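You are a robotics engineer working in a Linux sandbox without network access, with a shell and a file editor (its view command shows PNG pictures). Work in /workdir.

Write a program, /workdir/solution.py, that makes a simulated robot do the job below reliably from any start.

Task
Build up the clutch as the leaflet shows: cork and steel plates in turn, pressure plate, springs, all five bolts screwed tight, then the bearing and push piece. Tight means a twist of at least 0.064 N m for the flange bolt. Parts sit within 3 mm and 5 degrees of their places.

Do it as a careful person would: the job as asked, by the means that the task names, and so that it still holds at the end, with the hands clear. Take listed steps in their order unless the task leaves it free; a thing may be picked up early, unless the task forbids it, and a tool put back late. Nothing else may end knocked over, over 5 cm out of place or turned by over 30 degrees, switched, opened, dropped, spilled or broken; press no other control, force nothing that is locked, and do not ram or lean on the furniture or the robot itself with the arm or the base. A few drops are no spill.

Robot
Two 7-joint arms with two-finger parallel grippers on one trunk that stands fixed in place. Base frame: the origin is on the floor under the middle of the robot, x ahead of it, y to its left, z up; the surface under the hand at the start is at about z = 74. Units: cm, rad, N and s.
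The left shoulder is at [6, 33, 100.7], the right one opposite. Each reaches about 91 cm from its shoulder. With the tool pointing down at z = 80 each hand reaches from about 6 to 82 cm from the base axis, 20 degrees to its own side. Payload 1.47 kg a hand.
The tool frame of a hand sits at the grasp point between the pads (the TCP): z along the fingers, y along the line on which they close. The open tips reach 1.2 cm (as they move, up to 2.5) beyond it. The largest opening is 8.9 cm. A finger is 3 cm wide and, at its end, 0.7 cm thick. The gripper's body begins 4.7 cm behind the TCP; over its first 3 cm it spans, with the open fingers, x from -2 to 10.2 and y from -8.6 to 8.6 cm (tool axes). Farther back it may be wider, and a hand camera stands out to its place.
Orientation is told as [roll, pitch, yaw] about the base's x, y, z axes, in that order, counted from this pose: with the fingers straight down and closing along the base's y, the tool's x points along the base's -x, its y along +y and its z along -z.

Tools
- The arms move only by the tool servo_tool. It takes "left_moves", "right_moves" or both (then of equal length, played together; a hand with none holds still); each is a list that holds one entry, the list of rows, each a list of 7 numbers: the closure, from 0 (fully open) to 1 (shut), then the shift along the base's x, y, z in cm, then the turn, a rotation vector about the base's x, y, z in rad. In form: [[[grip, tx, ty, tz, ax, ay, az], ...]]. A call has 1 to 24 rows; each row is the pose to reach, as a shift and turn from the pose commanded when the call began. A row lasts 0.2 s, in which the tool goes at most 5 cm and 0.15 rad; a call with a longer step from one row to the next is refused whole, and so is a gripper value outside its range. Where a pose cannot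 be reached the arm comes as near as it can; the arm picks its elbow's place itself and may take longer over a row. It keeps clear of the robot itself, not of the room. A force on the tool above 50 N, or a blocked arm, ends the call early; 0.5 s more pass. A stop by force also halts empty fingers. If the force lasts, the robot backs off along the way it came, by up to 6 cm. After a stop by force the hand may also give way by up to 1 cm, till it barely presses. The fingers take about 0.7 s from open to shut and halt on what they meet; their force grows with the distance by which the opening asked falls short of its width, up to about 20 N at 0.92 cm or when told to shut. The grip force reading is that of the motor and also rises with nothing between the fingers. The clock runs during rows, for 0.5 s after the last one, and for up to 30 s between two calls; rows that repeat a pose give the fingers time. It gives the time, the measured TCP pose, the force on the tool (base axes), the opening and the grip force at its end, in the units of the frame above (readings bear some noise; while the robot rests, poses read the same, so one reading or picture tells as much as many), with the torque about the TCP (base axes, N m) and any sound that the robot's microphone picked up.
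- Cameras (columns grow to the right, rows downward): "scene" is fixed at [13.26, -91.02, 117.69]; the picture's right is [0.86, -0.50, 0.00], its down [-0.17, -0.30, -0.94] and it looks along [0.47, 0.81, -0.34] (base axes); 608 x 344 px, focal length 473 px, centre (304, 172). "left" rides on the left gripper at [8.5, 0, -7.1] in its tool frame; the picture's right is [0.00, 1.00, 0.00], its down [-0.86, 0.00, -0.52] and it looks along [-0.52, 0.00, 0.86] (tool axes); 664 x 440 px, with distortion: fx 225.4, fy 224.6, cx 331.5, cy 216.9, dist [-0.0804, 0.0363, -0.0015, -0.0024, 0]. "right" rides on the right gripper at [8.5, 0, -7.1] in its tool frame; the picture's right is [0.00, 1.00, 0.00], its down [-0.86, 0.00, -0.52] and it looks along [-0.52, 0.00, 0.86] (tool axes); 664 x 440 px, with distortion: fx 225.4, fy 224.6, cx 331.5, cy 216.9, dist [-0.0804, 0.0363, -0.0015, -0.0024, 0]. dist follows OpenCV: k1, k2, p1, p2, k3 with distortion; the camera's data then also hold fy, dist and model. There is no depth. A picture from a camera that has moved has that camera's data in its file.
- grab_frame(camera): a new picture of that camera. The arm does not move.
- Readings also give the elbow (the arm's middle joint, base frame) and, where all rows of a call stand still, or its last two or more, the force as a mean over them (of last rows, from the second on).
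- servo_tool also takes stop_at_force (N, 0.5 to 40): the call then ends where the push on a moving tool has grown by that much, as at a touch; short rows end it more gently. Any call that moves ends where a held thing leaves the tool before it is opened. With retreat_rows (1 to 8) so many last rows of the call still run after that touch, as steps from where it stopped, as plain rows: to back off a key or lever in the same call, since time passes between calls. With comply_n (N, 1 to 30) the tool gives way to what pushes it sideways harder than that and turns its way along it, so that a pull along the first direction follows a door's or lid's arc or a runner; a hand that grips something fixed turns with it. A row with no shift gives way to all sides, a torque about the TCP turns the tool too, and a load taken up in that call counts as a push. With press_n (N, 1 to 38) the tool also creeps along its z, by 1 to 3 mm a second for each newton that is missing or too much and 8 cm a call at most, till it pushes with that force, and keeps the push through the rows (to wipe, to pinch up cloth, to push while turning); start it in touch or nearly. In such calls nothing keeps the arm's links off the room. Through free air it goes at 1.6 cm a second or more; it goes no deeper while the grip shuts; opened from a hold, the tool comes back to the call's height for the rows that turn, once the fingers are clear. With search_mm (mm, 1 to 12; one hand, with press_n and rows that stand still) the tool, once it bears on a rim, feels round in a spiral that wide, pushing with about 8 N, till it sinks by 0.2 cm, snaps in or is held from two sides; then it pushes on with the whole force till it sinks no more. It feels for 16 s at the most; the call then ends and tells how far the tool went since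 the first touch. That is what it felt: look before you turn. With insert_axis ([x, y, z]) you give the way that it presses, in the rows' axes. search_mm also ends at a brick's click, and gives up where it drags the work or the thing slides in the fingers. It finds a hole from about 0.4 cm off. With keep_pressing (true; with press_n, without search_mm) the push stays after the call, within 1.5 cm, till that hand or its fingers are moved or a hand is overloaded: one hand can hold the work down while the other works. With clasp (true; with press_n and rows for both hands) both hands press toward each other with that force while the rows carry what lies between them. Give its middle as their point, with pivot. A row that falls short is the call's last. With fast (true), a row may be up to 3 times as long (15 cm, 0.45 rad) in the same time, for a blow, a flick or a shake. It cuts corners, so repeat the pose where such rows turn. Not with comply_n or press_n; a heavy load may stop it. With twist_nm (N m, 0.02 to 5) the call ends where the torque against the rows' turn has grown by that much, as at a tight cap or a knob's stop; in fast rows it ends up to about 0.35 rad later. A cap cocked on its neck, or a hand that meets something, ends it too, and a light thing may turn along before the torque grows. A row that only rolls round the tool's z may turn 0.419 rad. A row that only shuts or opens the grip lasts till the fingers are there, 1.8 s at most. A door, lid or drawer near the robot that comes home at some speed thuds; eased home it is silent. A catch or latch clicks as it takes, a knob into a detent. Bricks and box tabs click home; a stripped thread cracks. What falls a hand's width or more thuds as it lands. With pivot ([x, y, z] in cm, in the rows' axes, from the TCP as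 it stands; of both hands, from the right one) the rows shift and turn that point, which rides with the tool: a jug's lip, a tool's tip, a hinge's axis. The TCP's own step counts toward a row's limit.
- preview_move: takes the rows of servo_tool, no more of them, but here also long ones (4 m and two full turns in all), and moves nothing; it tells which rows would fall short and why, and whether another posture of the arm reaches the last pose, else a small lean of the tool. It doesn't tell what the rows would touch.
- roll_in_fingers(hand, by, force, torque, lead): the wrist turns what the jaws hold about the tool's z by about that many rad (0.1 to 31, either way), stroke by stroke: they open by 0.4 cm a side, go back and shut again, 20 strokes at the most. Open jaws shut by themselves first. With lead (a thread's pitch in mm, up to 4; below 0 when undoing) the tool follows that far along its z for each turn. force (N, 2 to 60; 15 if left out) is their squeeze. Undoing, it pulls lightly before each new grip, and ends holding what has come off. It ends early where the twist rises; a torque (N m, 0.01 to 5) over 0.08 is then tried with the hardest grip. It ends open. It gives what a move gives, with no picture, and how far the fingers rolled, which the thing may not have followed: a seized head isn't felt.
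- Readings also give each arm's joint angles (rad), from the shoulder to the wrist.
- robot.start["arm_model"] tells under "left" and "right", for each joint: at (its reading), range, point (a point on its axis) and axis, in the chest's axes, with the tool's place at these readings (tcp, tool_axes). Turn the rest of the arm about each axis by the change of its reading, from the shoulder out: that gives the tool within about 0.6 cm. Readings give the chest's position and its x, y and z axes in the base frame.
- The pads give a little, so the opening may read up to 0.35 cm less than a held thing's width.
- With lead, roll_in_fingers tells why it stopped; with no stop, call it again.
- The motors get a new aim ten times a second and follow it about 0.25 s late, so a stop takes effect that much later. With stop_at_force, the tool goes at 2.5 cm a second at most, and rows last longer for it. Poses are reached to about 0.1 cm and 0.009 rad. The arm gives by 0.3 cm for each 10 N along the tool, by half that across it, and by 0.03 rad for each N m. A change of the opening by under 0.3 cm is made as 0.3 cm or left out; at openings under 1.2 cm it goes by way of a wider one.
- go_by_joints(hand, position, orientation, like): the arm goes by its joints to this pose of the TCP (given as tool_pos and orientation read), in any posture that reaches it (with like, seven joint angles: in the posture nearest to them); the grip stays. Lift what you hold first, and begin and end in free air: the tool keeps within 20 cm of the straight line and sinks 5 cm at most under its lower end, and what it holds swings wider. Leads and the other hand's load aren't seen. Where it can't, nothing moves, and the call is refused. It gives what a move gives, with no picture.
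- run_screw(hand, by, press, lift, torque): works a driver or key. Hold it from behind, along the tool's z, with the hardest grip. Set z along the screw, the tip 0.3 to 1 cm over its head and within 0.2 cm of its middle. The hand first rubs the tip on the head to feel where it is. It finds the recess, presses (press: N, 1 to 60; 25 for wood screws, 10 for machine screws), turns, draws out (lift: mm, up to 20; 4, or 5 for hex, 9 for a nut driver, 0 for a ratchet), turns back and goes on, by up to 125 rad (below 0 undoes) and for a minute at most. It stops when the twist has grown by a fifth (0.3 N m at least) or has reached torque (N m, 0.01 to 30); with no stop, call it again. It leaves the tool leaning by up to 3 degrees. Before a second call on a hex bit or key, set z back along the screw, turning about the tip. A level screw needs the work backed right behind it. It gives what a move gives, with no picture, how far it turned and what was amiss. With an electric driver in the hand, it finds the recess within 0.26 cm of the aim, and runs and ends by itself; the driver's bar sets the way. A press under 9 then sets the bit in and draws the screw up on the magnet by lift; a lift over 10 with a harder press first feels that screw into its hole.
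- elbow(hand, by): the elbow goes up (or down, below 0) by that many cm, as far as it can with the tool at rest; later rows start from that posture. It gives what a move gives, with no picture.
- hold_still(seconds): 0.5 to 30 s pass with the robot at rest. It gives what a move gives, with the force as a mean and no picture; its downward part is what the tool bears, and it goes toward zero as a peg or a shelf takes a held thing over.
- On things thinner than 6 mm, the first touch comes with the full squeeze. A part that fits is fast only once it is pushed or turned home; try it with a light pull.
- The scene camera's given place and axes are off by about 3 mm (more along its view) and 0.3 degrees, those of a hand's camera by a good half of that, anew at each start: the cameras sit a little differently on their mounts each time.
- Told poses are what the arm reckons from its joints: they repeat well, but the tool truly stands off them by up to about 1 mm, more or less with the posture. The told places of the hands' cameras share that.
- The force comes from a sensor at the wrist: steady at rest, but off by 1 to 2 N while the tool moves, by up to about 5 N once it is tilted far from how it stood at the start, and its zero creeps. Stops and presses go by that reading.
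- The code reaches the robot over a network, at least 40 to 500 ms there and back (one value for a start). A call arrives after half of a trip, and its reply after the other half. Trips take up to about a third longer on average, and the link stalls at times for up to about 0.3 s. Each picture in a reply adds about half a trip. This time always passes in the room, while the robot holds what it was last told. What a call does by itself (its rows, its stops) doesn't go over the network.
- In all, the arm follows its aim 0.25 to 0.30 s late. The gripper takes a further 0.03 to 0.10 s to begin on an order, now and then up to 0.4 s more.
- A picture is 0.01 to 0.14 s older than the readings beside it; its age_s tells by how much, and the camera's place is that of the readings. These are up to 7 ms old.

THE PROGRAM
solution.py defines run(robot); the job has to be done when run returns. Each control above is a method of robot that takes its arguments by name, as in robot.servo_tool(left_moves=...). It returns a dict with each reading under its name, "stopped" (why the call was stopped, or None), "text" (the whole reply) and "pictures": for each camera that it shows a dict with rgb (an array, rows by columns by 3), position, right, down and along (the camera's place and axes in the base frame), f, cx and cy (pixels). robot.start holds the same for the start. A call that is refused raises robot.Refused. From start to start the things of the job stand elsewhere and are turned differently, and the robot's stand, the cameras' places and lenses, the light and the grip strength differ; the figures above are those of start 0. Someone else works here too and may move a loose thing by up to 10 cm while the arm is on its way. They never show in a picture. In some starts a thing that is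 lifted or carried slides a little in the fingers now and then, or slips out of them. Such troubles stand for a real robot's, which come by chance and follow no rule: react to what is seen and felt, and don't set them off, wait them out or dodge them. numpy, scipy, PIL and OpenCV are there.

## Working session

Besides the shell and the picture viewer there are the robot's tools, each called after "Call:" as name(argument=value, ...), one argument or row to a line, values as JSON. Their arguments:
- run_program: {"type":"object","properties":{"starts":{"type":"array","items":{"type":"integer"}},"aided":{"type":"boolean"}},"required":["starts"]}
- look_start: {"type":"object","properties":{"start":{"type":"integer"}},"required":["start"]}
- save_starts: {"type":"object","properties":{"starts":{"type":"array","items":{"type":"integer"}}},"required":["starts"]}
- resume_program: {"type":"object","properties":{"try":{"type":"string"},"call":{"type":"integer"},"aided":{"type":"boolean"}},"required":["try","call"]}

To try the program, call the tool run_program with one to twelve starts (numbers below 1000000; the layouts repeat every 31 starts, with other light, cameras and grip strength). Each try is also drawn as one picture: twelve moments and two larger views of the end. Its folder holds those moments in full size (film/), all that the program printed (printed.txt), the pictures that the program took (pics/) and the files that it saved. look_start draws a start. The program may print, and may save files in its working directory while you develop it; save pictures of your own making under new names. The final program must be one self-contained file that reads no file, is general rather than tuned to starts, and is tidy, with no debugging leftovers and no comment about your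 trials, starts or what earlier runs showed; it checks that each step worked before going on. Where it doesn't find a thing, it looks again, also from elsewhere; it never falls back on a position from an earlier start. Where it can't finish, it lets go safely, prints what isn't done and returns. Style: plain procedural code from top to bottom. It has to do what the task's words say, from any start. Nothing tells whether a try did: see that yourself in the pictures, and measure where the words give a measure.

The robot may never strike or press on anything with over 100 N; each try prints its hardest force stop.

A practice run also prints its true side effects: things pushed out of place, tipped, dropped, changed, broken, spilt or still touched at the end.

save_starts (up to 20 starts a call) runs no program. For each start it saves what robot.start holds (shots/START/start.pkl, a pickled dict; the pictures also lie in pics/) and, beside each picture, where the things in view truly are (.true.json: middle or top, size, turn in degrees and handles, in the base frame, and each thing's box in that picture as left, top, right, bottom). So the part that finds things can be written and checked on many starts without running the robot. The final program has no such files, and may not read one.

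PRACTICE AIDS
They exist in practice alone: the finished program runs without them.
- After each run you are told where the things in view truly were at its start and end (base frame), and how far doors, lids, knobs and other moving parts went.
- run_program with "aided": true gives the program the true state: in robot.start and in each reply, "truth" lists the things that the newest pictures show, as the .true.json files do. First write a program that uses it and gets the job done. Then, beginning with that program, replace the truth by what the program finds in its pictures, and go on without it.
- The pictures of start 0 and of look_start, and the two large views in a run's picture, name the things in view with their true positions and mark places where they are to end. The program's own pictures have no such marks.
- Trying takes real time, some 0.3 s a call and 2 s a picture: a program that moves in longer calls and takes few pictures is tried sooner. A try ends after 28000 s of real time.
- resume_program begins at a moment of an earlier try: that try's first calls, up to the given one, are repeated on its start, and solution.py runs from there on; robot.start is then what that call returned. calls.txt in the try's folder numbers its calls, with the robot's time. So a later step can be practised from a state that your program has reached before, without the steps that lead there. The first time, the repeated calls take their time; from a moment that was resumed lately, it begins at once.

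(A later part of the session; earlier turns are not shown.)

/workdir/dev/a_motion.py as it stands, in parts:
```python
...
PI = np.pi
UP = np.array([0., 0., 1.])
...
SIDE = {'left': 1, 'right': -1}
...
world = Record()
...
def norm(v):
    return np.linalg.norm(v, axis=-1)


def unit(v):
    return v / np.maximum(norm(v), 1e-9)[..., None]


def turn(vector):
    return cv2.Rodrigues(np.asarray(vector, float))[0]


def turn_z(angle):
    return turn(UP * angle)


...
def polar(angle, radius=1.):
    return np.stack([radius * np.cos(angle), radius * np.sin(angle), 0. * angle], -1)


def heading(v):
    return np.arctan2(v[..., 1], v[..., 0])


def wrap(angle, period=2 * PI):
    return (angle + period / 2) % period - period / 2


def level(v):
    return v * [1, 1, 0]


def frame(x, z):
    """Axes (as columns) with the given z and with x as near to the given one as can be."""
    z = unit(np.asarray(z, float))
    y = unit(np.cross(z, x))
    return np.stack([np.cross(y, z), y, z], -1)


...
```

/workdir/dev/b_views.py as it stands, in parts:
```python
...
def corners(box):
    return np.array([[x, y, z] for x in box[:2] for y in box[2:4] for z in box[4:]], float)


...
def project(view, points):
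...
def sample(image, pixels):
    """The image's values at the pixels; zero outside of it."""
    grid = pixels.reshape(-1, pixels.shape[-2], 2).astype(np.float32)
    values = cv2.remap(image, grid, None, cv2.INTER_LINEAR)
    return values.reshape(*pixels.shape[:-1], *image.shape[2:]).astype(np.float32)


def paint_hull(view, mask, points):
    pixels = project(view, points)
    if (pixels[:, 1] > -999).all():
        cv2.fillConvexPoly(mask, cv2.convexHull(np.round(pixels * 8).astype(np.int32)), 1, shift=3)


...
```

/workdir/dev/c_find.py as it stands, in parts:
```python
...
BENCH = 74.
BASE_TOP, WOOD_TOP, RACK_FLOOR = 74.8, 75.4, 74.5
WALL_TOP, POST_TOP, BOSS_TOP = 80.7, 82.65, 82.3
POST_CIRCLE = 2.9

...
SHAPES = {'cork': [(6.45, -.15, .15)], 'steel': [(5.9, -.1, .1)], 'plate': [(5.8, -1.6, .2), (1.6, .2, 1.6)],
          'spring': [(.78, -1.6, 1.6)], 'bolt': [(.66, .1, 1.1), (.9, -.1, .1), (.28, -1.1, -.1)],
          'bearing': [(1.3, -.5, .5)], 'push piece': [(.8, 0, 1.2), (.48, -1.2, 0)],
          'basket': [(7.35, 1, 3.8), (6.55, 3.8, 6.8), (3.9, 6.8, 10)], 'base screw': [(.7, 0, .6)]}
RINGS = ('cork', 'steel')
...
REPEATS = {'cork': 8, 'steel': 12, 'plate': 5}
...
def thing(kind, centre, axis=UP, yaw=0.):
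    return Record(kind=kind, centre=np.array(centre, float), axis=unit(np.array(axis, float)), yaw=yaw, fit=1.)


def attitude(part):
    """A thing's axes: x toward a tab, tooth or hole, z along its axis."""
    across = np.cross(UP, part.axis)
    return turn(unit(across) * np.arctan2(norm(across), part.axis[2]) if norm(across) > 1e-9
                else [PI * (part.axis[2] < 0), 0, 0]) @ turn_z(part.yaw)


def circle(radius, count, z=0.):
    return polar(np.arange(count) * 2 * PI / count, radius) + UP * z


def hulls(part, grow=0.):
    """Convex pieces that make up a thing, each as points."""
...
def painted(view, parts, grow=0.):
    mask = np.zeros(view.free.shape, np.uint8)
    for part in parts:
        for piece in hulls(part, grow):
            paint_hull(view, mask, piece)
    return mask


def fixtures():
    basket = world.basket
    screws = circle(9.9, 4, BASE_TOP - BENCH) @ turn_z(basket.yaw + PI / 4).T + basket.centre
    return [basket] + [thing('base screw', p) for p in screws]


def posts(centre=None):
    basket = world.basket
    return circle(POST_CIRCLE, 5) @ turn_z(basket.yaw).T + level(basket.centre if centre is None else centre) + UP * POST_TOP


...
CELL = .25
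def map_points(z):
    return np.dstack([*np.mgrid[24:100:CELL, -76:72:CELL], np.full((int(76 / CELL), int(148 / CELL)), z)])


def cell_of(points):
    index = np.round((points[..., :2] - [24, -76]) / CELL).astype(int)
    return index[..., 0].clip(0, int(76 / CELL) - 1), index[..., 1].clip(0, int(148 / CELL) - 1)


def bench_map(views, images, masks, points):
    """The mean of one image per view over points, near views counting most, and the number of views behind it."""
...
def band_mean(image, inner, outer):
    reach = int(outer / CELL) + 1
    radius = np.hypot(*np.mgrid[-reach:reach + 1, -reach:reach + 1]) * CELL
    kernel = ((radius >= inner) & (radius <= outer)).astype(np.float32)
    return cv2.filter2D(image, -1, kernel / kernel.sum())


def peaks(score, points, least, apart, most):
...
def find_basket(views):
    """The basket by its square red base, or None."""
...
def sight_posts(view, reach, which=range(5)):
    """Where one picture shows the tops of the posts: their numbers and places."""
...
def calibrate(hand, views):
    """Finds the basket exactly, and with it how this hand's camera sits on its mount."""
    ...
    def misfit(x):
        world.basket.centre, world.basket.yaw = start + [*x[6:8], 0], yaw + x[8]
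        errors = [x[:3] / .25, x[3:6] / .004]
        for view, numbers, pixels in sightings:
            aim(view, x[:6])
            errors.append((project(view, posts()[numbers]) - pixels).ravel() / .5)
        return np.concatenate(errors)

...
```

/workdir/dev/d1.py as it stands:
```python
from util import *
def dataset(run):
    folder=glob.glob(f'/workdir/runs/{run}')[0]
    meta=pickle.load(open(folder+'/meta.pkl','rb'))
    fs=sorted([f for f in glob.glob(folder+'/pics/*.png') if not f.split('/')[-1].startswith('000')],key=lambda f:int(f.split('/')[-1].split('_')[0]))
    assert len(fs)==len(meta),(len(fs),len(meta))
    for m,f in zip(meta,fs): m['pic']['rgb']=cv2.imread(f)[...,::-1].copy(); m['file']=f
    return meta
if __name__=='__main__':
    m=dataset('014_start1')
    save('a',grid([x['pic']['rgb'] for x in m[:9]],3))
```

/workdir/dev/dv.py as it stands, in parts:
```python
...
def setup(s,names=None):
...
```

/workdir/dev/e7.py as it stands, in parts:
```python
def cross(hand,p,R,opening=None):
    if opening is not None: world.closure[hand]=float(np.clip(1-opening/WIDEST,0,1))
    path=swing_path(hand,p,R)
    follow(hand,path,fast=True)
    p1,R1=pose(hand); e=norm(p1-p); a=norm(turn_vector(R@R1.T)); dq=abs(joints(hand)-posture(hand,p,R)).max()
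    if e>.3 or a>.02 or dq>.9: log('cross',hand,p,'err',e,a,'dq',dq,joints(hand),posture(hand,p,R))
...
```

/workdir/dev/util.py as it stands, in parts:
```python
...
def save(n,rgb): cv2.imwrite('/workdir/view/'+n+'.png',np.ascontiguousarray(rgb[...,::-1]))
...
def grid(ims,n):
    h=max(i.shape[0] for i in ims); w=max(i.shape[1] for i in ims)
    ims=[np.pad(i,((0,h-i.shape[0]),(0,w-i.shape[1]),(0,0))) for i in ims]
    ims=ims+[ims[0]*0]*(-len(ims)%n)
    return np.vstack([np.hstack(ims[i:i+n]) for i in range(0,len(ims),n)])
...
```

View /workdir/view/a.png

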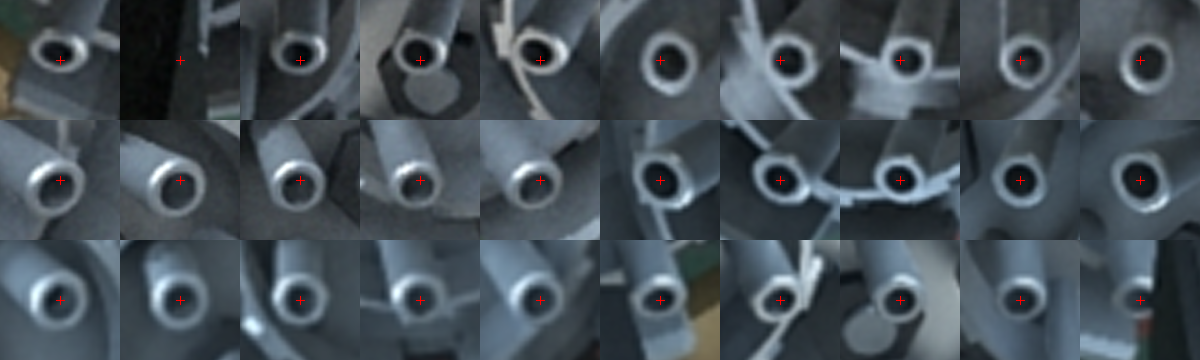

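```bash
cd /workdir/dev; cat > t10.py <<'EOF'
from dv import *
import sys
data=[]
for s in (5,9,10,12,13,15,18,19,20,22,27,30):
    V,T=setup(s,('survey','cal'))
    _l=log; log=lambda *a:None
    world.basket=find_basket([v for v in V if v.name=='survey'])
    C=np.array([round((world.basket.centre[0]-1.5)/5)*5+1.5,round(world.basket.centre[1]/5)*5,74])
    for h in SIDE:
        calibrate(h,[v for v in V if v.name=='cal' and v.hand==h])
        S=[]
        for v in V:
            if v.hand==h:
                aim(v,world.correction[h]); n,pl=sight_posts(v,.3)
                if len(n)>=4 and norm(v.origin-posts()[0])<28: S.append((Record(told=v.told),n,project(v,pl)))
        data.append((s,h,C,S))
    log=_l
def fit(r,z,show=False):
    tot=0;X=[]
    for s,h,C,S in data:
        def mis(x):
            P=circle(r,5)+level(C)+UP*z+x[6:9]
            e=[x[:3]/.15,x[3:6]/.003,x[6:9]/.06]
            for v,n,px in S: aim(v,x[:6]); e.append((project(v,P[n])-px).ravel()/.2)
            return np.concatenate(e)
        o=least_squares(mis,np.zeros(9),loss='soft_l1'); tot+=o.cost; X.append(o.x*[1,1,1,57,57,57,1,1,1])
    X=np.array(X)
    if show: print(X)
    print(r,z,round(tot,1),X.mean(0),X.std(0))
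for r in (2.85,2.875,2.9):
    for z in (82.4,82.5,82.65,82.8): fit(r,z)
EOF
python t10.py
```

```text
basket score 0.63
calibrate left [-0.07  0.21  0.04] [ 0.14 -0.05 -0.01] [61.62  5.01 74.  ] 0.06 0.23 3
calibrate right [ 0.    0.19 -0.51] [ 0.13  0.17 -0.02] [61.7   5.12 74.  ] 0.21 0.25 3
basket score 0.61
calibrate left [-0.09  0.07 -0.39] [ 0.05  0.1  -0.03] [ 61.56 -14.99  74.  ] 0.06 0.29 3
calibrate right [-0.07  0.2  -0.42] [-0.12  0.04 -0.05] [ 61.67 -14.85  74.  ] 0.11 0.26 3
basket score 0.66
calibrate left [-0.03  0.14 -0.01] [-0.12  0.13  0.03] [56.53  0.03 74.  ] -0.1 0.18 3
calibrate right [-0.1   0.23 -0.06] [ 0.02  0.03 -0.01] [56.48  0.02 74.  ] -0.08 0.2 3
basket score 0.63
calibrate left [-0.01  0.13 -0.4 ] [0.12 0.04 0.01] [ 56.53 -14.88  74.  ] -0.01 0.2 3
calibrate right [-0.07  0.01 -0.37] [-0.14 -0.08 -0.02] [ 56.37 -14.91  74.  ] 0.01 0.18 3
basket score 0.64
calibrate left [-0.03  0.08 -0.56] [0.17 0.13 0.01] [ 56.46 -15.    74.  ] 0.13 0.36 3
calibrate right [-0.05 -0.09 -0.09] [0.03 0.08 0.  ] [ 56.58 -14.86  74.  ] -0.03 0.2 3
basket score 0.62
calibrate left [ 0.02  0.15 -0.38] [-0.04 -0.04  0.04] [61.62 -9.97 74.  ] -0.1 0.25 3
calibrate right [ 0.06  0.1  -0.47] [ 0.29  0.05 -0.05] [61.57 -9.87 74.  ] -0.17 0.36 3
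basket score 0.6
calibrate left [ 0.08  0.12 -0.55] [ 0.14  0.06 -0.01] [ 56.55 -14.96  74.  ] 0.07 0.47 3
calibrate right [ 0.04  0.05 -0.55] [-0.04  0.39  0.01] [ 56.47 -15.12  74.  ] -0.08 0.26 3
basket score 0.62
calibrate left [ 0.19  0.11 -0.5 ] [ 0.15 -0.11 -0.01] [ 56.49 -14.9   74.  ] -0.22 0.19 3
calibrate right [-0.08  0.02 -0.45] [-0.09  0.11  0.02] [ 56.44 -14.95  74.  ] 0.04 0.09 3
basket score 0.71
calibrate left [-0.08  0.13 -0.07] [-0.08  0.05  0.01] [ 56.55 -14.93  74.  ] 0.09 0.18 3
calibrate right [-0.    0.11 -0.25] [-0.02  0.14  0.01] [ 56.49 -14.84  74.  ] 0.18 0.21 3
basket score 0.68
calibrate left [ 0.04  0.08 -0.38] [-0.06 -0.19  0.01] [56.51  0.04 74.  ] -0.04 0.18 3
calibrate right [-0.1   0.02 -0.33] [0.02 0.19 0.01] [56.38  0.05 74.  ] -0.21 0.23 3
basket score 0.65
calibrate left [0.25 0.24 0.03] [ 0.17  0.06 -0.04] [61.7  15.02 74.  ] 0.22 0.27 3
calibrate right [-0.03  0.1  -0.32] [ 0.12  0.27 -0.04] [61.69 15.05 74.  ] 0.16 0.26 3
basket score 0.57
calibrate left [ 0.22  0.1  -0.28] [0.07 0.05 0.04] [61.68 -4.91 74.  ] 0.03 0.29 3
calibrate right [-0.01 -0.07 -0.14] [ 0.06  0.12 -0.04] [61.68 -5.01 74.  ] 0.03 0.23 3
2.85 82.4 272.6 [-0.   -0.03  0.04 -0.08  0.09 -0.01  0.02  0.05  0.1 ] [0.09 0.09 0.21 0.15 0.15 0.12 0.07 0.06 0.07]
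2.85 82.5 251.0 [-0.   -0.01  0.01 -0.06  0.09 -0.01  0.02  0.05  0.04] [0.09 0.08 0.22 0.14 0.15 0.12 0.07 0.06 0.04]
2.85 82.65 257.7 [-0.    0.04 -0.04 -0.01  0.09 -0.    0.02  0.05 -0.06] [0.09 0.08 0.23 0.15 0.15 0.11 0.07 0.06 0.04]
2.85 82.8 301.9 [-0.    0.06 -0.07  0.02  0.09 -0.    0.02  0.05 -0.17] [0.09 0.09 0.25 0.16 0.15 0.1  0.07 0.06 0.08]
2.875 82.4 340.7 [-0.01 -0.01 -0.09 -0.06  0.12  0.01  0.04  0.05  0.12] [0.1  0.09 0.21 0.14 0.2  0.1  0.08 0.06 0.11]
2.875 82.5 321.8 [-0.01  0.01 -0.12 -0.04  0.12  0.01  0.04  0.05  0.05] [0.1  0.08 0.22 0.14 0.2  0.1  0.08 0.06 0.08]
2.875 82.65 317.8 [-0.01  0.05 -0.16  0.    0.12  0.02  0.04  0.05 -0.05] [0.1  0.08 0.23 0.14 0.19 0.11 0.08 0.06 0.08]
2.875 82.8 358.2 [-0.01  0.09 -0.2   0.04  0.12  0.02  0.03  0.05 -0.16] [0.1  0.09 0.25 0.15 0.19 0.11 0.08 0.06 0.1 ]
2.9 82.4 526.0 [-0.02  0.01 -0.22 -0.04  0.15  0.03  0.05  0.05  0.13] [0.13 0.1  0.23 0.16 0.29 0.12 0.1  0.06 0.15]
2.9 82.5 508.5 [-0.02  0.03 -0.25 -0.03  0.15  0.03  0.05  0.05  0.06] [0.13 0.09 0.24 0.15 0.29 0.12 0.1  0.06 0.13]
2.9 82.65 497.6 [-0.02  0.07 -0.29  0.01  0.14  0.03  0.05  0.05 -0.04] [0.13 0.09 0.25 0.15 0.28 0.13 0.1  0.06 0.12]
2.9 82.8 529.3 [-0.02  0.11 -0.33  0.05  0.14  0.04  0.05  0.05 -0.14] [0.13 0.1  0.26 0.16 0.27 0.15 0.1  0.06 0.14]
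```

```bash
cd /workdir/dev
python - <<'EOF'
s=open('c_find.py').read()
s=s.replace("WALL_TOP, POST_TOP, BOSS_TOP = 80.7, 82.65, 82.3\nPOST_CIRCLE = 2.9","WALL_TOP, POST_TOP, BOSS_TOP = 80.7, 82.57, 82.3\nPOST_CIRCLE = 2.85")
s=s.replace("errors = [x[:3] / .25, x[3:6] / .004]","errors = [x[:3] / [.12, .12, .25], x[3:6] / .003]")
s=s.replace("- pixels).ravel() / .5)","- pixels).ravel() / .3)")
s+='''

# ---------------------------------------------------------------- rings and pressure plate, by their edges

def outline(kind):
    """Points on a flat thing's edges, their outward directions, and their heights where they face the camera."""
    count = REPEATS[kind]
    if kind == 'plate':
        rim, hole = circle(1, 60), circle(1, 14)
        holes = (circle(POST_CIRCLE, count, .2)[:, None] + .85 * hole).reshape(-1, 3)
        points = np.r_[5.8 * rim + .2 * UP, 1.6 * rim[::3] + 1.6 * UP, holes]
        return points, np.r_[rim, rim[::3], -np.tile(hole, (count, 1))], np.r_[np.full(80, np.nan), holes[:, 2]]
    root, end, half = (5.9, 6.45, .6) if kind == 'cork' else (4.7, 4.35, .4)
    rim = circle(1, 96)
    plain = abs(wrap(heading(rim), 2 * PI / count)) * root > half + .15
    outer, inner = rim[plain | (root < 5)], rim[plain | (root > 5)]
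    tab = np.array([[end, -.4 * half, 0], [end, .4 * half, 0]]
                   + [[root + f * (end - root), sign * half, 0] for sign in (-1, 1) for f in (.4, .55, .7)])
    outward = np.array([[np.sign(end - root), 0, 0]] * 2 + [[0, sign, 0] for sign in (-1, 1) for _ in range(3)])
    turns = [turn_z(2 * PI * k / count).T for k in range(count)]
    points = np.vstack([5.9 * outer, 4.7 * inner, *(tab @ R for R in turns)])
    _, low, high = SHAPES[kind][0]
    return points + high * UP, np.vstack([outer, -inner, *(outward @ R for R in turns)]), np.full(len(points), low)


def trace_edges(view, mask, kind, centre, R, reach):
    """The picture's edges near those of a flat thing: model points, pixels, directions across, and weights."""
    points, outward, facing_height = outline(kind)
    facing = (unit(view.origin - points @ R.T - centre) * (outward @ R.T)).sum(1) > 0
    points[facing, 2] = facing_height[facing]
    points, outward = points[np.isfinite(points[:, 2])], outward[np.isfinite(points[:, 2])]
    pixels = project(view, points @ R.T + centre)
    along = unit(project(view, (points + .02 * np.cross(UP, outward)) @ R.T + centre) - pixels)
    across = along[:, ::-1] * [1, -1]
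    steps = np.arange(-reach - 2, reach + 2.01, .25)
    line = pixels[:, None] + steps[:, None] * across[:, None]
    profile = sum(sample(view.rgb, line + k * along[:, None]) for k in (-.8, 0, .8)) / 3
    slope = 4 * norm(gaussian_filter1d(profile, 2.4, axis=1, order=1))
    crest = (slope >= np.roll(slope, 1, 1)) & (slope > np.roll(slope, -1, 1)) & (abs(steps) <= reach)
    score = crest * np.sqrt(slope) * np.exp(-.5 * (steps / reach) ** 2)
    best = score.argmax(1).clip(1, len(steps) - 2)
    before, at, after = (slope[np.arange(len(best)), best + k] for k in (-1, 0, 1))
    offset = steps[best] + .25 * np.clip(.5 * (before - after) / np.minimum(before - 2 * at + after, -1e-6), -1, 1)
    seen = sample(mask, line).min(1) > .5
    weight = np.minimum(at / 6, 1) * (score.max(1) > 0)
    return points[seen], (pixels + offset[:, None] * across)[seen], across[seen], weight[seen]


def guess_yaw(views, masks, part):
    """The turn of a flat thing, from the beat of its tabs, teeth or holes."""
    radius = {'cork': 6.2, 'steel': 4.5, 'plate': POST_CIRCLE}[part.kind]
    ring, beat = circle(radius, 240, .15), 0
    for view, mask in zip(views, masks):
        pixels = project(view, ring @ attitude(part).T + part.centre)
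        seen = sample(mask, pixels) > .5
        values = -sample(view.rgb, pixels).mean(1) if part.kind == 'plate' else sample(view.share['grey'], pixels)
        if seen.any():
            beat += ((values - values[seen].mean()) * np.exp(1j * REPEATS[part.kind] * heading(ring)))[seen].sum()
    return part.yaw + np.angle(beat) / REPEATS[part.kind]


def set_attitude(part, R):
    part.axis, part.yaw = R[:, 2], 0.
    part.yaw = heading(attitude(part).T @ R[:, 0])


def fit_flat(views, part, others=(), reaches=(5, 3, 2, 1.5), keep_yaw=False):
    """Moves a ring or the plate onto the edges that the pictures show; its fit is the share of them found."""
    masks = [view.free * (1 - painted(view, others, .15)) for view in views]
    for number, reach in enumerate(reaches):
        if number < 2 and not keep_yaw:
            part.yaw = guess_yaw(views, masks, part)
        centre, R = part.centre, attitude(part)
        edges = [(view, *trace_edges(view, mask, part.kind, centre, R, reach)) for view, mask in zip(views, masks)]
        weight = np.concatenate([edge[4] for edge in edges])
        if len(weight) < 40:
            part.fit = 0.
            return part

        def distances(x):
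            return np.concatenate([((project(view, points @ (turn(x[3:]) @ R).T + centre + x[:3]) - pixels) * across).sum(1)
                                   for view, points, pixels, across, _ in edges])

        x = least_squares(lambda x: np.r_[weight * distances(x), x[:3], 8 * x[3:]], np.zeros(6), loss='cauchy',
                          f_scale=reach / 4, x_scale=[1, 1, 1, .2, .2, .2], max_nfev=12).x
        part.centre = centre + x[:3]
        set_attitude(part, turn(x[3:]) @ R)
        part.fit = float(np.mean((abs(distances(x)) < .8) & (weight > .3)))
    return part


def views_of(views, point, most):
    """The nearest of the views that show a place."""
    shown = [view for view in views if sample(view.free, project(view, point + circle(1.5, 8))).mean() > .6]
    return sorted(shown, key=lambda view: norm(view.origin - point))[:most]


def find_flat(views):
    """The loose rings and the pressure plate."""
    points = map_points(WOOD_TOP + .1)
    masks = [view.free * (1 - painted(view, fixtures())) for view in views]
    mat, grey, wood = (bench_map(views, [v.share[name] for v in views], masks, points)[0] for name in ('mat', 'grey', 'wood'))
    grey_band, grey_inside, grey_outside = (band_mean(grey, *band) for band in ((4.9, 5.7), (2, 4.1), (6.4, 7.2)))
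    scores = {'steel': grey_band - grey_inside - grey_outside,
              'plate': np.minimum(grey_band, grey_inside) - grey_outside,
              'cork': band_mean(wood, 4.9, 5.7) + np.minimum(grey_band, .3) - 1.5 * band_mean(mat, 4.9, 5.7)
              - 1 + np.minimum(band_mean(mat, 3.7, 4.4) + band_mean(mat, 6.5, 7.2), .8)}
    found = []
    for value, kind, centre in sorted(((value, kind, centre) for kind, score in scores.items()
                                       for value, centre in peaks(score, points, .3, 4, 6)), key=lambda c: -c[0]):
        if all(norm(centre - other.centre) > 4 for other in found) and norm(level(centre - world.basket.centre)) > 8:
            part = fit_flat(views_of(views, centre, 3), thing(kind, centre), fixtures())
            log('  flat', kind, value, part.centre, part.axis, part.yaw * 57.3, part.fit)  #D
            if part.fit > .5:
                found.append(part)
    return found
'''
open('c_find.py','w').write(s)
EOF
cat >> dv.py <<'EOF'
NAMES={'cork friction plate':'cork','steel clutch plate':'steel','pressure plate':'plate','clutch spring':'spring','flange bolt':'bolt','release bearing':'bearing','push piece':'push piece'}
STARTS=(5,9,10,12,13,15,18,19,20,22,27,30)
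def prepared(s,names=('survey','cal')):
    global log
    V,T=setup(s,names); _l=log; log=lambda *a:None
    world.basket=find_basket([v for v in V if v.name=='survey'])
    for h in SIDE: calibrate(h,[v for v in V if v.name=='cal' and v.hand==h])
    for v in V: aim(v,world.correction[v.hand])
    log=_l
    for t in T: t['kind']=NAMES.get(t['name'])
    return V,T
def quiet():
    global log
    log=lambda *a:None
EOF
cat > t11.py <<'EOF'
from dv import *
import sys
if len(sys.argv)<2: quiet()
for s in (STARTS if len(sys.argv)<2 else map(int,sys.argv[1:])):
    V,T=prepared(s); S=[v for v in V if v.name=='survey']
    t=time.time(); F=find_flat(S); t=time.time()-t
    E=[]
    for p in F:
        tr=min((x for x in T if x['kind']==p.kind),key=lambda x:norm(x['centre']-p.centre))
        E.append([*(p.centre-tr['centre']),np.degrees(wrap(p.yaw-np.radians(tr['yaw']+18*(p.kind=='plate')),2*PI/REPEATS[p.kind])),np.degrees(np.arccos(p.axis[2])),p.fit])
    E=np.array(E); print(s,len(F),round(t,1),'max',abs(E).max(0)[:5],'mean',E.mean(0)[:4],'minfit',E[:,5].min().round(2))
EOF
python t11.py 5 | cut -c1-150; python t11.py
```

```text
  flat plate 0.94 [ 73.4  -14.45  75.6 ] [0. 0. 1.] 4.79 0.93
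  flat steel 0.9 [ 82.16 -31.69  75.5 ] [ 0.02 -0.01  1.  ] -11.55 0.84
  flat steel 0.88 [ 53.74 -28.89  75.54] [ 0.01 -0.01  1.  ] 2.34 0.76
  flat cork 0.72 [67.23 26.22 75.51] [0. 0. 1.] 9.62 0.9
  flat cork 0.72 [51.32 25.79 75.55] [0. 0. 1.] 1.56 0.9
  flat steel 0.72 [ 53.88 -12.86  75.51] [-0.    0.03  1.  ] 10.53 0.69
  flat cork 0.71 [66.87 42.2  75.5 ] [0.   0.01 1.  ] -10.44 0.88
  flat cork 0.7 [50.88 41.76 75.5 ] [0.   0.01 1.  ] -17.45 0.88
  flat cork 0.46 [78.01  0.56 75.42] [0.03 0.01 1.  ] -15.09 0.36
  flat cork 0.45 [78.12  9.28 75.35] [0.07 0.01 1.  ] 22.02 0.41
  flat plate 0.45 [91.09 23.04 75.46] [-0.03  0.01  1.  ] -34.25 0.43
  flat plate 0.43 [ 37.52 -46.98  75.09] [0.02 0.   1.  ] -14.73 0.42
  flat plate 0.39 [ 92.44 -12.68  75.43] [0.02 0.01 1.  ] -23.79 0.46
  flat plate 0.36 [ 36.73 -60.28  74.71] [0.15 0.03 0.99] 30.18 0.47
  flat plate 0.35 [91.97 63.48 75.62] [-0.08  0.09  0.99] 11.29 0.51
5 9 1.6 max [18.67 78.08  0.05  6.29  6.87] mean [2.15 8.76 0.01 0.63] minfit 0.51
5 9 1.8 max [18.67 78.08  0.05  6.29  6.87] mean [2.15 8.76 0.01 0.63] minfit 0.51
9 9 1.7 max [40.34 35.92  0.72 31.23  1.65] mean [-4.46 -3.97 -0.08  3.5 ] minfit 0.51
10 10 1.6 max [20.1  90.59  0.11 19.11  2.05] mean [ 1.   16.77  0.03  2.36] minfit 0.54
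12 8 1.7 max [0.12 0.12 0.06 0.19 1.42] mean [-0.08  0.11 -0.02  0.02] minfit 0.72
13 8 1.6 max [0.16 0.11 0.1  0.3  2.13] mean [ 0.09  0.03  0.05 -0.07] minfit 0.74
15 9 1.7 max [15.98 34.1   0.08 16.99  4.28] mean [ 1.8  -3.69  0.03  1.88] minfit 0.55
18 11 1.8 max [ 31.36 100.22   0.36   6.94   3.91] mean [-1.35 14.08 -0.    1.08] minfit 0.54
19 11 1.6 max [35.09 98.11  1.1   7.49  5.02] mean [-2.41 13.96 -0.06 -0.98] minfit 0.51
20 10 1.5 max [33.44 35.47  0.64  6.61  1.92] mean [-1.09 -6.8  -0.09  0.13] minfit 0.51
22 8 2.5 max [0.07 0.16 0.09 0.61 1.84] mean [-0.02  0.04 -0.03 -0.21] minfit 0.65
27 10 2.5 max [12.74 74.3   0.31 25.56  2.19] mean [ 2.57  1.23 -0.02  3.58] minfit 0.52
30 10 2.4 max [39.28 40.43  0.65 34.31  2.44] mean [-2.28 -7.4  -0.03 -1.65] minfit 0.58
```

```bash
cd /workdir/dev; python - <<'EOF'
s=open('c_find.py').read()
s=s.replace("np.minimum(grey_band, grey_inside) - grey_outside,","np.minimum(grey_band, grey_inside) - 2 * grey_outside,")
s=s.replace("            if part.fit > .5:\n                found.append(part)","            if part.fit + value > 1.05 and part.fit > .45:\n                found.append(part)")
s+='''

# ---------------------------------------------------------------- heights over the bench

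def find_rack(views, ring):
    """The middle and the direction of the rack under a ring, or None."""
    masks = [view.free * (1 - painted(view, [ring, *fixtures()], .3)) for view in views]
    offsets = np.dstack([*np.mgrid[-6:6.01:.15, -6:6.01:.15], np.zeros((81, 81))])
    wood, count = bench_map(views, [v.share['wood'] for v in views], masks, level(ring.centre) + UP * (WOOD_TOP - .3) + offsets)
    seen = (count > 0) & (norm(offsets) < 7.2)
    if wood[seen].sum() < .2 * seen.sum():
        return None
    angles, shifts = np.arange(0, PI, PI / 120), np.arange(-1.5, 1.51, .1)
    sideways = offsets[seen] @ polar(angles + PI / 2).T
    score = np.array([(wood[seen] - .5) @ (abs(sideways - shift) < 3.25) for shift in shifts])
    shift, angle = np.unravel_index(score.argmax(), score.shape)
    return Record(centre=level(ring.centre) + polar(angles[angle] + PI / 2, shifts[shift]), yaw=angles[angle])


def raise_to(heights, part, grow=0.):
    for piece in hulls(part, grow):
        low, high = cell_of(piece.min(0) - CELL), cell_of(piece.max(0) + CELL)
        patch = heights[low[0]:high[0] + 1, low[1]:high[1] + 1]
        mask = np.zeros(patch.shape, np.uint8)
        cells = (piece[:, 1::-1] - [-76, 24]) / CELL - low[::-1]
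        cv2.fillConvexPoly(mask, cv2.convexHull(np.round(cells * 8).astype(np.int32)), 1, shift=3)
        np.maximum(patch, mask * np.float32(piece[:, 2].max() - grow), out=patch)


def opened(mask, size):
    kernel = cv2.getStructuringElement(cv2.MORPH_ELLIPSE, (2 * int(size / CELL / 2) + 1,) * 2)
    return cv2.morphologyEx(mask.astype(np.uint8), cv2.MORPH_OPEN, kernel) > 0


def map_ground(views, flat):
    """The heights of all that stays on the bench: wood, racks, the basket's base, and tall things like the leaflet."""
    points = map_points(BENCH)
    masks = [view.free * (1 - painted(view, flat + fixtures(), .2)) for view in views]
    wood = bench_map(views, [v.share['wood'] for v in views], masks, map_points(WOOD_TOP - .2))[0] > .5
    mat = np.max([bench_map([view], [view.share['mat']], [view.free], points)[0] for view in views], 0) > .6
    ground = np.where(opened(wood, .5), WOOD_TOP, BENCH).astype(np.float32)
    for rack in world.racks:
        along, across = np.moveaxis(abs((points - rack.centre) @ turn_z(rack.yaw))[..., :2], -1, 0)
        ground[(along < 7.5) & (across < 3.25)] = WOOD_TOP
        ground[(along < 8.5) & (across < 2.3) & (ground > BENCH)] = RACK_FLOOR
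    ground[abs((points - world.basket.centre) @ turn_z(world.basket.yaw)).max(2) < 8.55] = BASE_TOP
    known = ground.copy()
    for part in flat:
        raise_to(known, part, 1.)
    strange = opened(~mat & (known == BENCH), 3) & (np.cumsum(opened(mat, 3), 0) > 0)
    depth = np.cumsum(strange, 0)
    depth -= np.maximum.accumulate(depth * ~strange, 0)
    world.ground = np.where(strange, BENCH + np.minimum(1 + 2.4 * CELL * depth, 24), ground).astype(np.float32)
    world.free_mat = mat & (ground == BENCH)
'''
open('c_find.py','w').write(s)
EOF
cat > t12.py <<'EOF'
from dv import *
import sys
quiet(); ims=[]
for s in (5,9,13,18,27,30):
    V,T=prepared(s); S=[v for v in V if v.name=='survey']
    F=find_flat(S); t=time.time()
    world.racks=[r for r in (find_rack(views_of(S,p.centre,3),p) for p in F if p.kind in RINGS) if r]
    t1=time.time(); map_ground(S,F); print(s,len(F),len(world.racks),round(t1-t,1),round(time.time()-t1,1),[round(np.degrees(r.yaw)) for r in world.racks])
    H=world.ground.copy()
    for p in F+fixtures(): raise_to(H,p)
    im=cv2.applyColorMap(np.clip(np.sqrt((H-74)/24)*255,0,255).astype(np.uint8),cv2.COLORMAP_TURBO)[...,::-1].copy()
    im[(H==74)&~world.free_mat]=128
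    ims.append(im[::-1,::-1])
save('a',grid(ims,2))
EOF
python t12.py
```

```text
5 8 7 0.3 0.4 [81, 90, 90, 90, 90, 90, 92]
9 8 7 0.2 0.3 [81, 106, 82, 90, 90, 99, 99]
13 8 7 0.3 0.3 [84, 84, 94, 90, 88, 90, 90]
18 8 7 0.3 0.4 [84, 100, 100, 92, 106, 90, 100]
27 8 7 0.1 0.4 [90, 90, 90, 105, 90, 90, 105]
30 8 7 0.2 0.3 [90, 90, 90, 97, 99, 99, 99]
```

View /workdir/view/a.png

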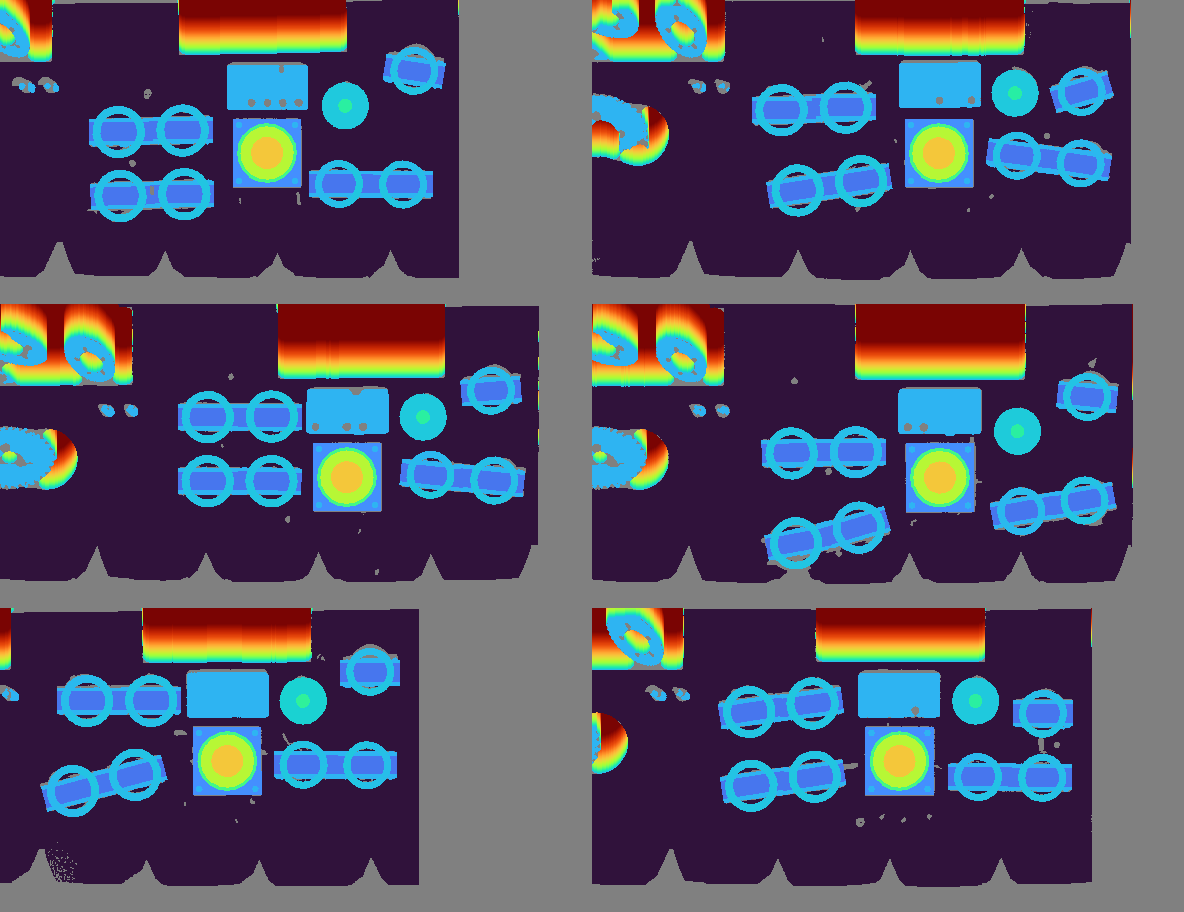

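```bash
cd /workdir/dev; python - <<'EOF'
s=open('c_find.py').read()
s=s.replace('''def opened(mask, size):
    kernel = cv2.getStructuringElement(cv2.MORPH_ELLIPSE, (2 * int(size / CELL / 2) + 1,) * 2)
    return cv2.morphologyEx(mask.astype(np.uint8), cv2.MORPH_OPEN, kernel) > 0
''','''def disc(radius):
    return cv2.getStructuringElement(cv2.MORPH_ELLIPSE, (2 * int(radius) + 1,) * 2)


def opened(mask, size):
    return cv2.morphologyEx(mask.astype(np.uint8), cv2.MORPH_OPEN, disc(size / CELL / 2)) > 0


def closed(mask, size):
    return ~opened(~mask, size)
''')
s=s.replace("ground = np.where(opened(wood, .5), WOOD_TOP, BENCH)","ground = np.where(opened(wood, .5) | opened(closed(wood, 3), 9), WOOD_TOP, BENCH)")
s=s.replace("strange = opened(~mat & (known == BENCH), 3) & (np.cumsum(opened(mat, 3), 0) > 0)","strange = closed(opened(~mat & (known == BENCH), 3), 14) & ~mat & (np.cumsum(opened(mat, 3), 0) > 0)")
s+='''

# ---------------------------------------------------------------- small parts, by their silhouettes

def evidence(view, kind, others):
    """How much of each pixel has the colour of a kind of part, and the pixels that can tell."""
    mask = view.free * (1 - painted(view, [p for p in others if kind != 'spring' or p.kind in ('spring', 'basket')], .12))
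    if kind == 'spring':
        return cv2.morphologyEx(view.share['blue'], cv2.MORPH_CLOSE, disc(3)), mask
    base = np.zeros_like(mask)
    paint_hull(view, base, corners((-8.7, 8.7, -8.7, 8.7, 0, BASE_TOP - BENCH)) @ turn_z(world.basket.yaw).T + world.basket.centre)
    metal = cv2.add(view.share['grey'], view.share['red'] * (1 - base))
    if kind == 'bearing':
        metal = np.maximum(metal, cv2.morphologyEx(metal, cv2.MORPH_CLOSE, disc(6)) * base)
        metal = cv2.morphologyEx(metal, cv2.MORPH_CLOSE, disc(4))
    return cv2.morphologyEx(metal, cv2.MORPH_OPEN, disc(1)), mask


def rays_round(views, part, others):
    """Rays of each view through the space round a part: origin, directions, what they see and their weights."""
    reach = .9 + max(np.hypot(r, max(-low, high)) for r, low, high in SHAPES[part.kind])
    grid = np.dstack(np.mgrid[-1:1:31j, -1:1:31j]).reshape(-1, 2) * reach
    grid, bundles = grid[norm(grid) <= reach], []
    for view in views:
        points = part.centre + grid @ frame(view.axes[:, 0], part.centre - view.origin)[:, :2].T
        image, mask = evidence(view, part.kind, others)
        pixels = project(view, points)
        seen = sample(mask, pixels) > .5
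        bundles.append((view.origin, unit(points - view.origin)[seen].astype(np.float32), sample(image, pixels)[seen] / 255))
    return bundles, reach / 15


def outside(kind, centres, axes, origin, rays, floor):
    """How far each ray passes outside of a part's silhouette, for many poses at once."""
    offset = centres - origin
    cos, depth = axes.astype(np.float32) @ rays.T, offset.astype(np.float32) @ rays.T
    sin = np.sqrt(np.maximum(1 - cos * cos, 1e-4))
    along = (cos * depth - (offset * axes).sum(1, dtype=np.float32)[:, None]) / sin
    across = np.maximum((offset * offset).sum(1, dtype=np.float32)[:, None] - depth * depth - along * along, 1e-6)
    squash, distance = np.maximum(cos * cos, .01), np.inf
    sunk = np.where(axes[:, 2] > .7, (floor - centres[:, 2]) / np.maximum(axes[:, 2], .7), -9).astype(np.float32)[:, None]
    for radius, low, high in SHAPES[kind]:
        low = np.minimum(np.maximum(low, sunk), high) if radius < .5 else low
        beyond = abs(along - sin * (low + high) / 2) - sin * (high - low) / 2
        ends = np.maximum(beyond, 0) ** 2 / squash
        size = np.sqrt(ends + across)
        edge = (size - radius) * size / np.sqrt(ends / squash + across)
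        distance = np.minimum(distance, np.maximum(edge, beyond - radius * np.sqrt(squash)))
    return distance


def fit_small(views, part, others=(), floor=BENCH, held=None):
    """Moves a small part onto its silhouettes; its fit is how well they overlap.

    With held (the tool's axes) it stays between the pads and near where it was."""
    bundles, spacing = rays_round(views, part, others)
    seen = np.concatenate([bundle[2] for bundle in bundles])
    start, start_axis = part.centre, part.axis
    firmness = np.eye(3) * .7 if held is None else np.diag([1.5, 12, 4]) @ held.T

    def cover(centres, axes, softness):
        distance = np.hstack([outside(part.kind, centres, axes, origin, rays, floor) for origin, rays, _ in bundles])
        return .5 - .5 * np.tanh(distance / (2 * softness))

    def misfit(centres, axes, softness):
        lean = .25 * (axes - UP) if held is None else 2 * (axes - start_axis) @ firmness.T
        return np.hstack([(cover(centres, axes, softness) - seen) * spacing * 8, (centres - start) @ firmness.T, lean])

    axes = start_axis[None]
    if held is None:
        axes = np.vstack([axes, UP, -UP, unit(circle(1, 8, -.2)), unit(circle(1, 4, 1.))])
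    centres = np.tile(start, (len(axes), 1))
    for softness, keep in zip((.2, .2, .15, .12, .1, .08, .07, .07, .07, .07, .07), (15, 15, 8, 5, 4, 3, 3, 2, 2, 1, 1)):
        across = np.array([frame([.6, .7, .4], axis)[:, :2].T for axis in axes])
        nudge = np.vstack([np.zeros(5), .02 * np.eye(5)])
        errors = misfit((centres[:, None] + nudge[:, :3]).reshape(-1, 3),
                        unit(axes[:, None] + nudge[:, 3:] @ across).reshape(-1, 3), softness).reshape(len(axes), 6, -1)
        slopes = (errors[:, 1:] - errors[:, :1]) / .02
        steps = -np.linalg.solve(slopes @ slopes.transpose(0, 2, 1) + 2 * np.eye(5), slopes @ errors[:, 0, :, None])[..., 0].clip(-.4, .4)
        best = np.argsort((errors[:, 0] ** 2).sum(1))[:keep]
        centres, axes = (centres + steps[:, :3])[best], unit(axes + (steps[:, None, 3:] @ across)[:, 0])[best]
    part.centre, part.axis = centres[0], axes[0]
    inside, near = cover(centres, axes, .02)[0], np.hstack([outside(part.kind, centres, axes, o, r, floor) for o, r, _ in bundles])[0] < .5
    part.fit = float(inside @ seen / (np.maximum(inside, seen)[near].sum() + .3 / spacing ** 2))
    return part


def blobs(views, kind, others, points, most):
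    """Places where the views agree on a small patch of a kind's colour."""
    images, masks = zip(*(evidence(view, kind, others) for view in views))
    score, where = np.zeros(points.shape[:2], np.float32), points.copy()
    for height in (.7, 1.4, 2.1, 2.8):
        share, count = bench_map(views, images, masks, points + UP * height)
        layer = (band_mean(share, 0, .6) - .7 * band_mean(share, 2, 2.8)) * np.minimum(.6 + .2 * count, 1) + .001 * height
        where[layer > score] = (points + UP * height)[layer > score]
        score = np.maximum(score, layer)
    score[cv2.dilate(world.ground, disc(2))[cell_of(points)] > WOOD_TOP + .1] = 0
    return peaks(score, where, .4, 1.6, most)


def tint(views, part, name):
    """The mean share of a material over a part's middle."""
    spots = part.centre + np.vstack([circle(r, 8) for r in (.3, .6, .9)])[:24 if name == 'red' else 8] + .4 * part.axis
    return np.median([sample(view.share[name], project(view, spots)).mean() / 255 for view in views])
'''
open('c_find.py','w').write(s)
EOF
cat > t13.py <<'EOF'
from dv import *
import sys
quiet(); ims=[]
for s in map(int,sys.argv[1:]):
    V,T=prepared(s); S=[v for v in V if v.name=='survey']
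    F=find_flat(S)
    world.racks=[r for r in (find_rack(views_of(S,p.centre,3),p) for p in F if p.kind in RINGS) if r]
    map_ground(S,F); others=F+fixtures()
    print('==',s)
    for kind in ('spring','bolt'):
        t=time.time(); B=blobs(S,kind,others,map_points(BENCH),16); t=time.time()-t
        for val,c in B:
            W=views_of(S,c,4); t0=time.time()
            P=[fit_small(W,thing(k,c),others,world.ground[cell_of(c)]) for k in (('spring',) if kind=='spring' else ('bolt','push piece','bearing'))]
            b=max(P,key=lambda p:p.fit)
            tr=min(T,key=lambda x:norm(x['centre']-b.centre)); d=norm(tr['centre']-b.centre)
            print('%.2f'%val,b.kind,b.centre,'tilt %d'%np.degrees(np.arccos(b.axis[2])),np.array([p.fit for p in P]),'dark %.2f red %.2f'%(tint(W,b,'dark'),tint(W,b,'red')),'|',(tr['kind'],round(d,2),tr['tilt']) if d<1.2 else '', '%.1fs'%(time.time()-t0))
EOF
python t13.py 5 9
```

```text
== 5
1.00 spring [50.27 -2.83 74.78] tilt 91 [0.87] dark 0.00 red 0.00 | ('spring', np.float64(0.2), 90) 0.0s
1.00 spring [58.9  13.2  76.57] tilt 5 [0.83] dark 0.38 red 0.02 | ('spring', np.float64(0.19), 0) 0.0s
1.00 spring [52.12 33.29 76.1 ] tilt 0 [0.82] dark 0.00 red 0.00 | ('spring', np.float64(0.02), 0) 0.0s
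0.99 spring [59.03 38.68 75.62] tilt 2 [0.84] dark 0.00 red 0.00 | ('spring', np.float64(0.04), 0) 0.0s
0.93 spring [50.96 25.77 75.19] tilt 90 [0.67] dark 0.01 red 0.00 | ('spring', np.float64(0.09), 90) 0.0s
0.72 spring [50.81 25.96 75.18] tilt 85 [0.72] dark 0.02 red 0.00 | ('spring', np.float64(0.27), 90) 0.0s
0.45 spring [50.27 -2.84 74.79] tilt 91 [0.89] dark 0.00 red 0.00 | ('spring', np.float64(0.2), 90) 0.0s
0.99 push piece [82.09  1.47 75.63] tilt 27 [0.69 0.71 0.61] dark 0.90 red 0.02 | ('push piece', np.float64(0.53), 0) 0.1s
0.98 bolt [49.38 11.88 74.99] tilt 109 [0.8  0.7  0.55] dark 0.05 red 0.00 | ('bolt', np.float64(0.15), 108) 0.2s
0.97 bolt [73.98  5.11 75.63] tilt 1 [0.81 0.79 0.67] dark 0.10 red 0.01 |  0.2s
0.97 bolt [73.95  9.1  75.63] tilt 0 [0.79 0.77 0.7 ] dark 0.10 red 0.01 |  0.2s
0.96 bolt [73.99  1.12 75.62] tilt 2 [0.81 0.79 0.69] dark 0.21 red 0.01 |  0.2s
0.94 bearing [76.12 34.78 74.8 ] tilt 19 [0.51 0.6  0.88] dark 0.63 red 0.49 | ('bearing', np.float64(0.31), 0) 0.2s
0.93 bolt [74.02 -2.88 75.61] tilt 3 [0.82 0.79 0.64] dark 0.27 red 0.01 |  0.2s
0.88 bearing [66.72 71.41 77.54] tilt 69 [0.36 0.42 0.67] dark 0.99 red 0.00 |  0.1s
0.87 bearing [64.81 71.47 77.48] tilt 112 [0.37 0.42 0.66] dark 0.98 red 0.00 |  0.1s
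0.86 bearing [76.13 34.79 74.79] tilt 19 [0.51 0.6  0.89] dark 0.63 red 0.49 | ('bearing', np.float64(0.3), 0) 0.2s
0.79 bearing [63.35 71.78 77.82] tilt 62 [0.36 0.42 0.64] dark 0.97 red 0.00 |  0.1s
0.78 bearing [53.81 21.91 77.02] tilt 99 [0.37 0.43 0.46] dark 0.02 red 0.07 |  0.2s
0.75 bearing [ 33.75 -41.39  77.11] tilt 123 [0.59 0.64 0.84] dark 0.82 red 0.02 |  0.1sTraceback (most recent call last):
  File "/workdir/dev/t13.py", line 14, in <module>
    P=[fit_small(W,thing(k,c),others,world.ground[cell_of(c)]) for k in (('spring',) if kind=='spring' else ('bolt','push piece','bearing'))]
       ~~~~~~~~~^^^^^^^^^^^^^^^^^^^^^^^^^^^^^^^^^^^^^^^^^^^^^^
  File "<string>", line 401, in fit_small
ValueError: need at least one array to concatenate
```

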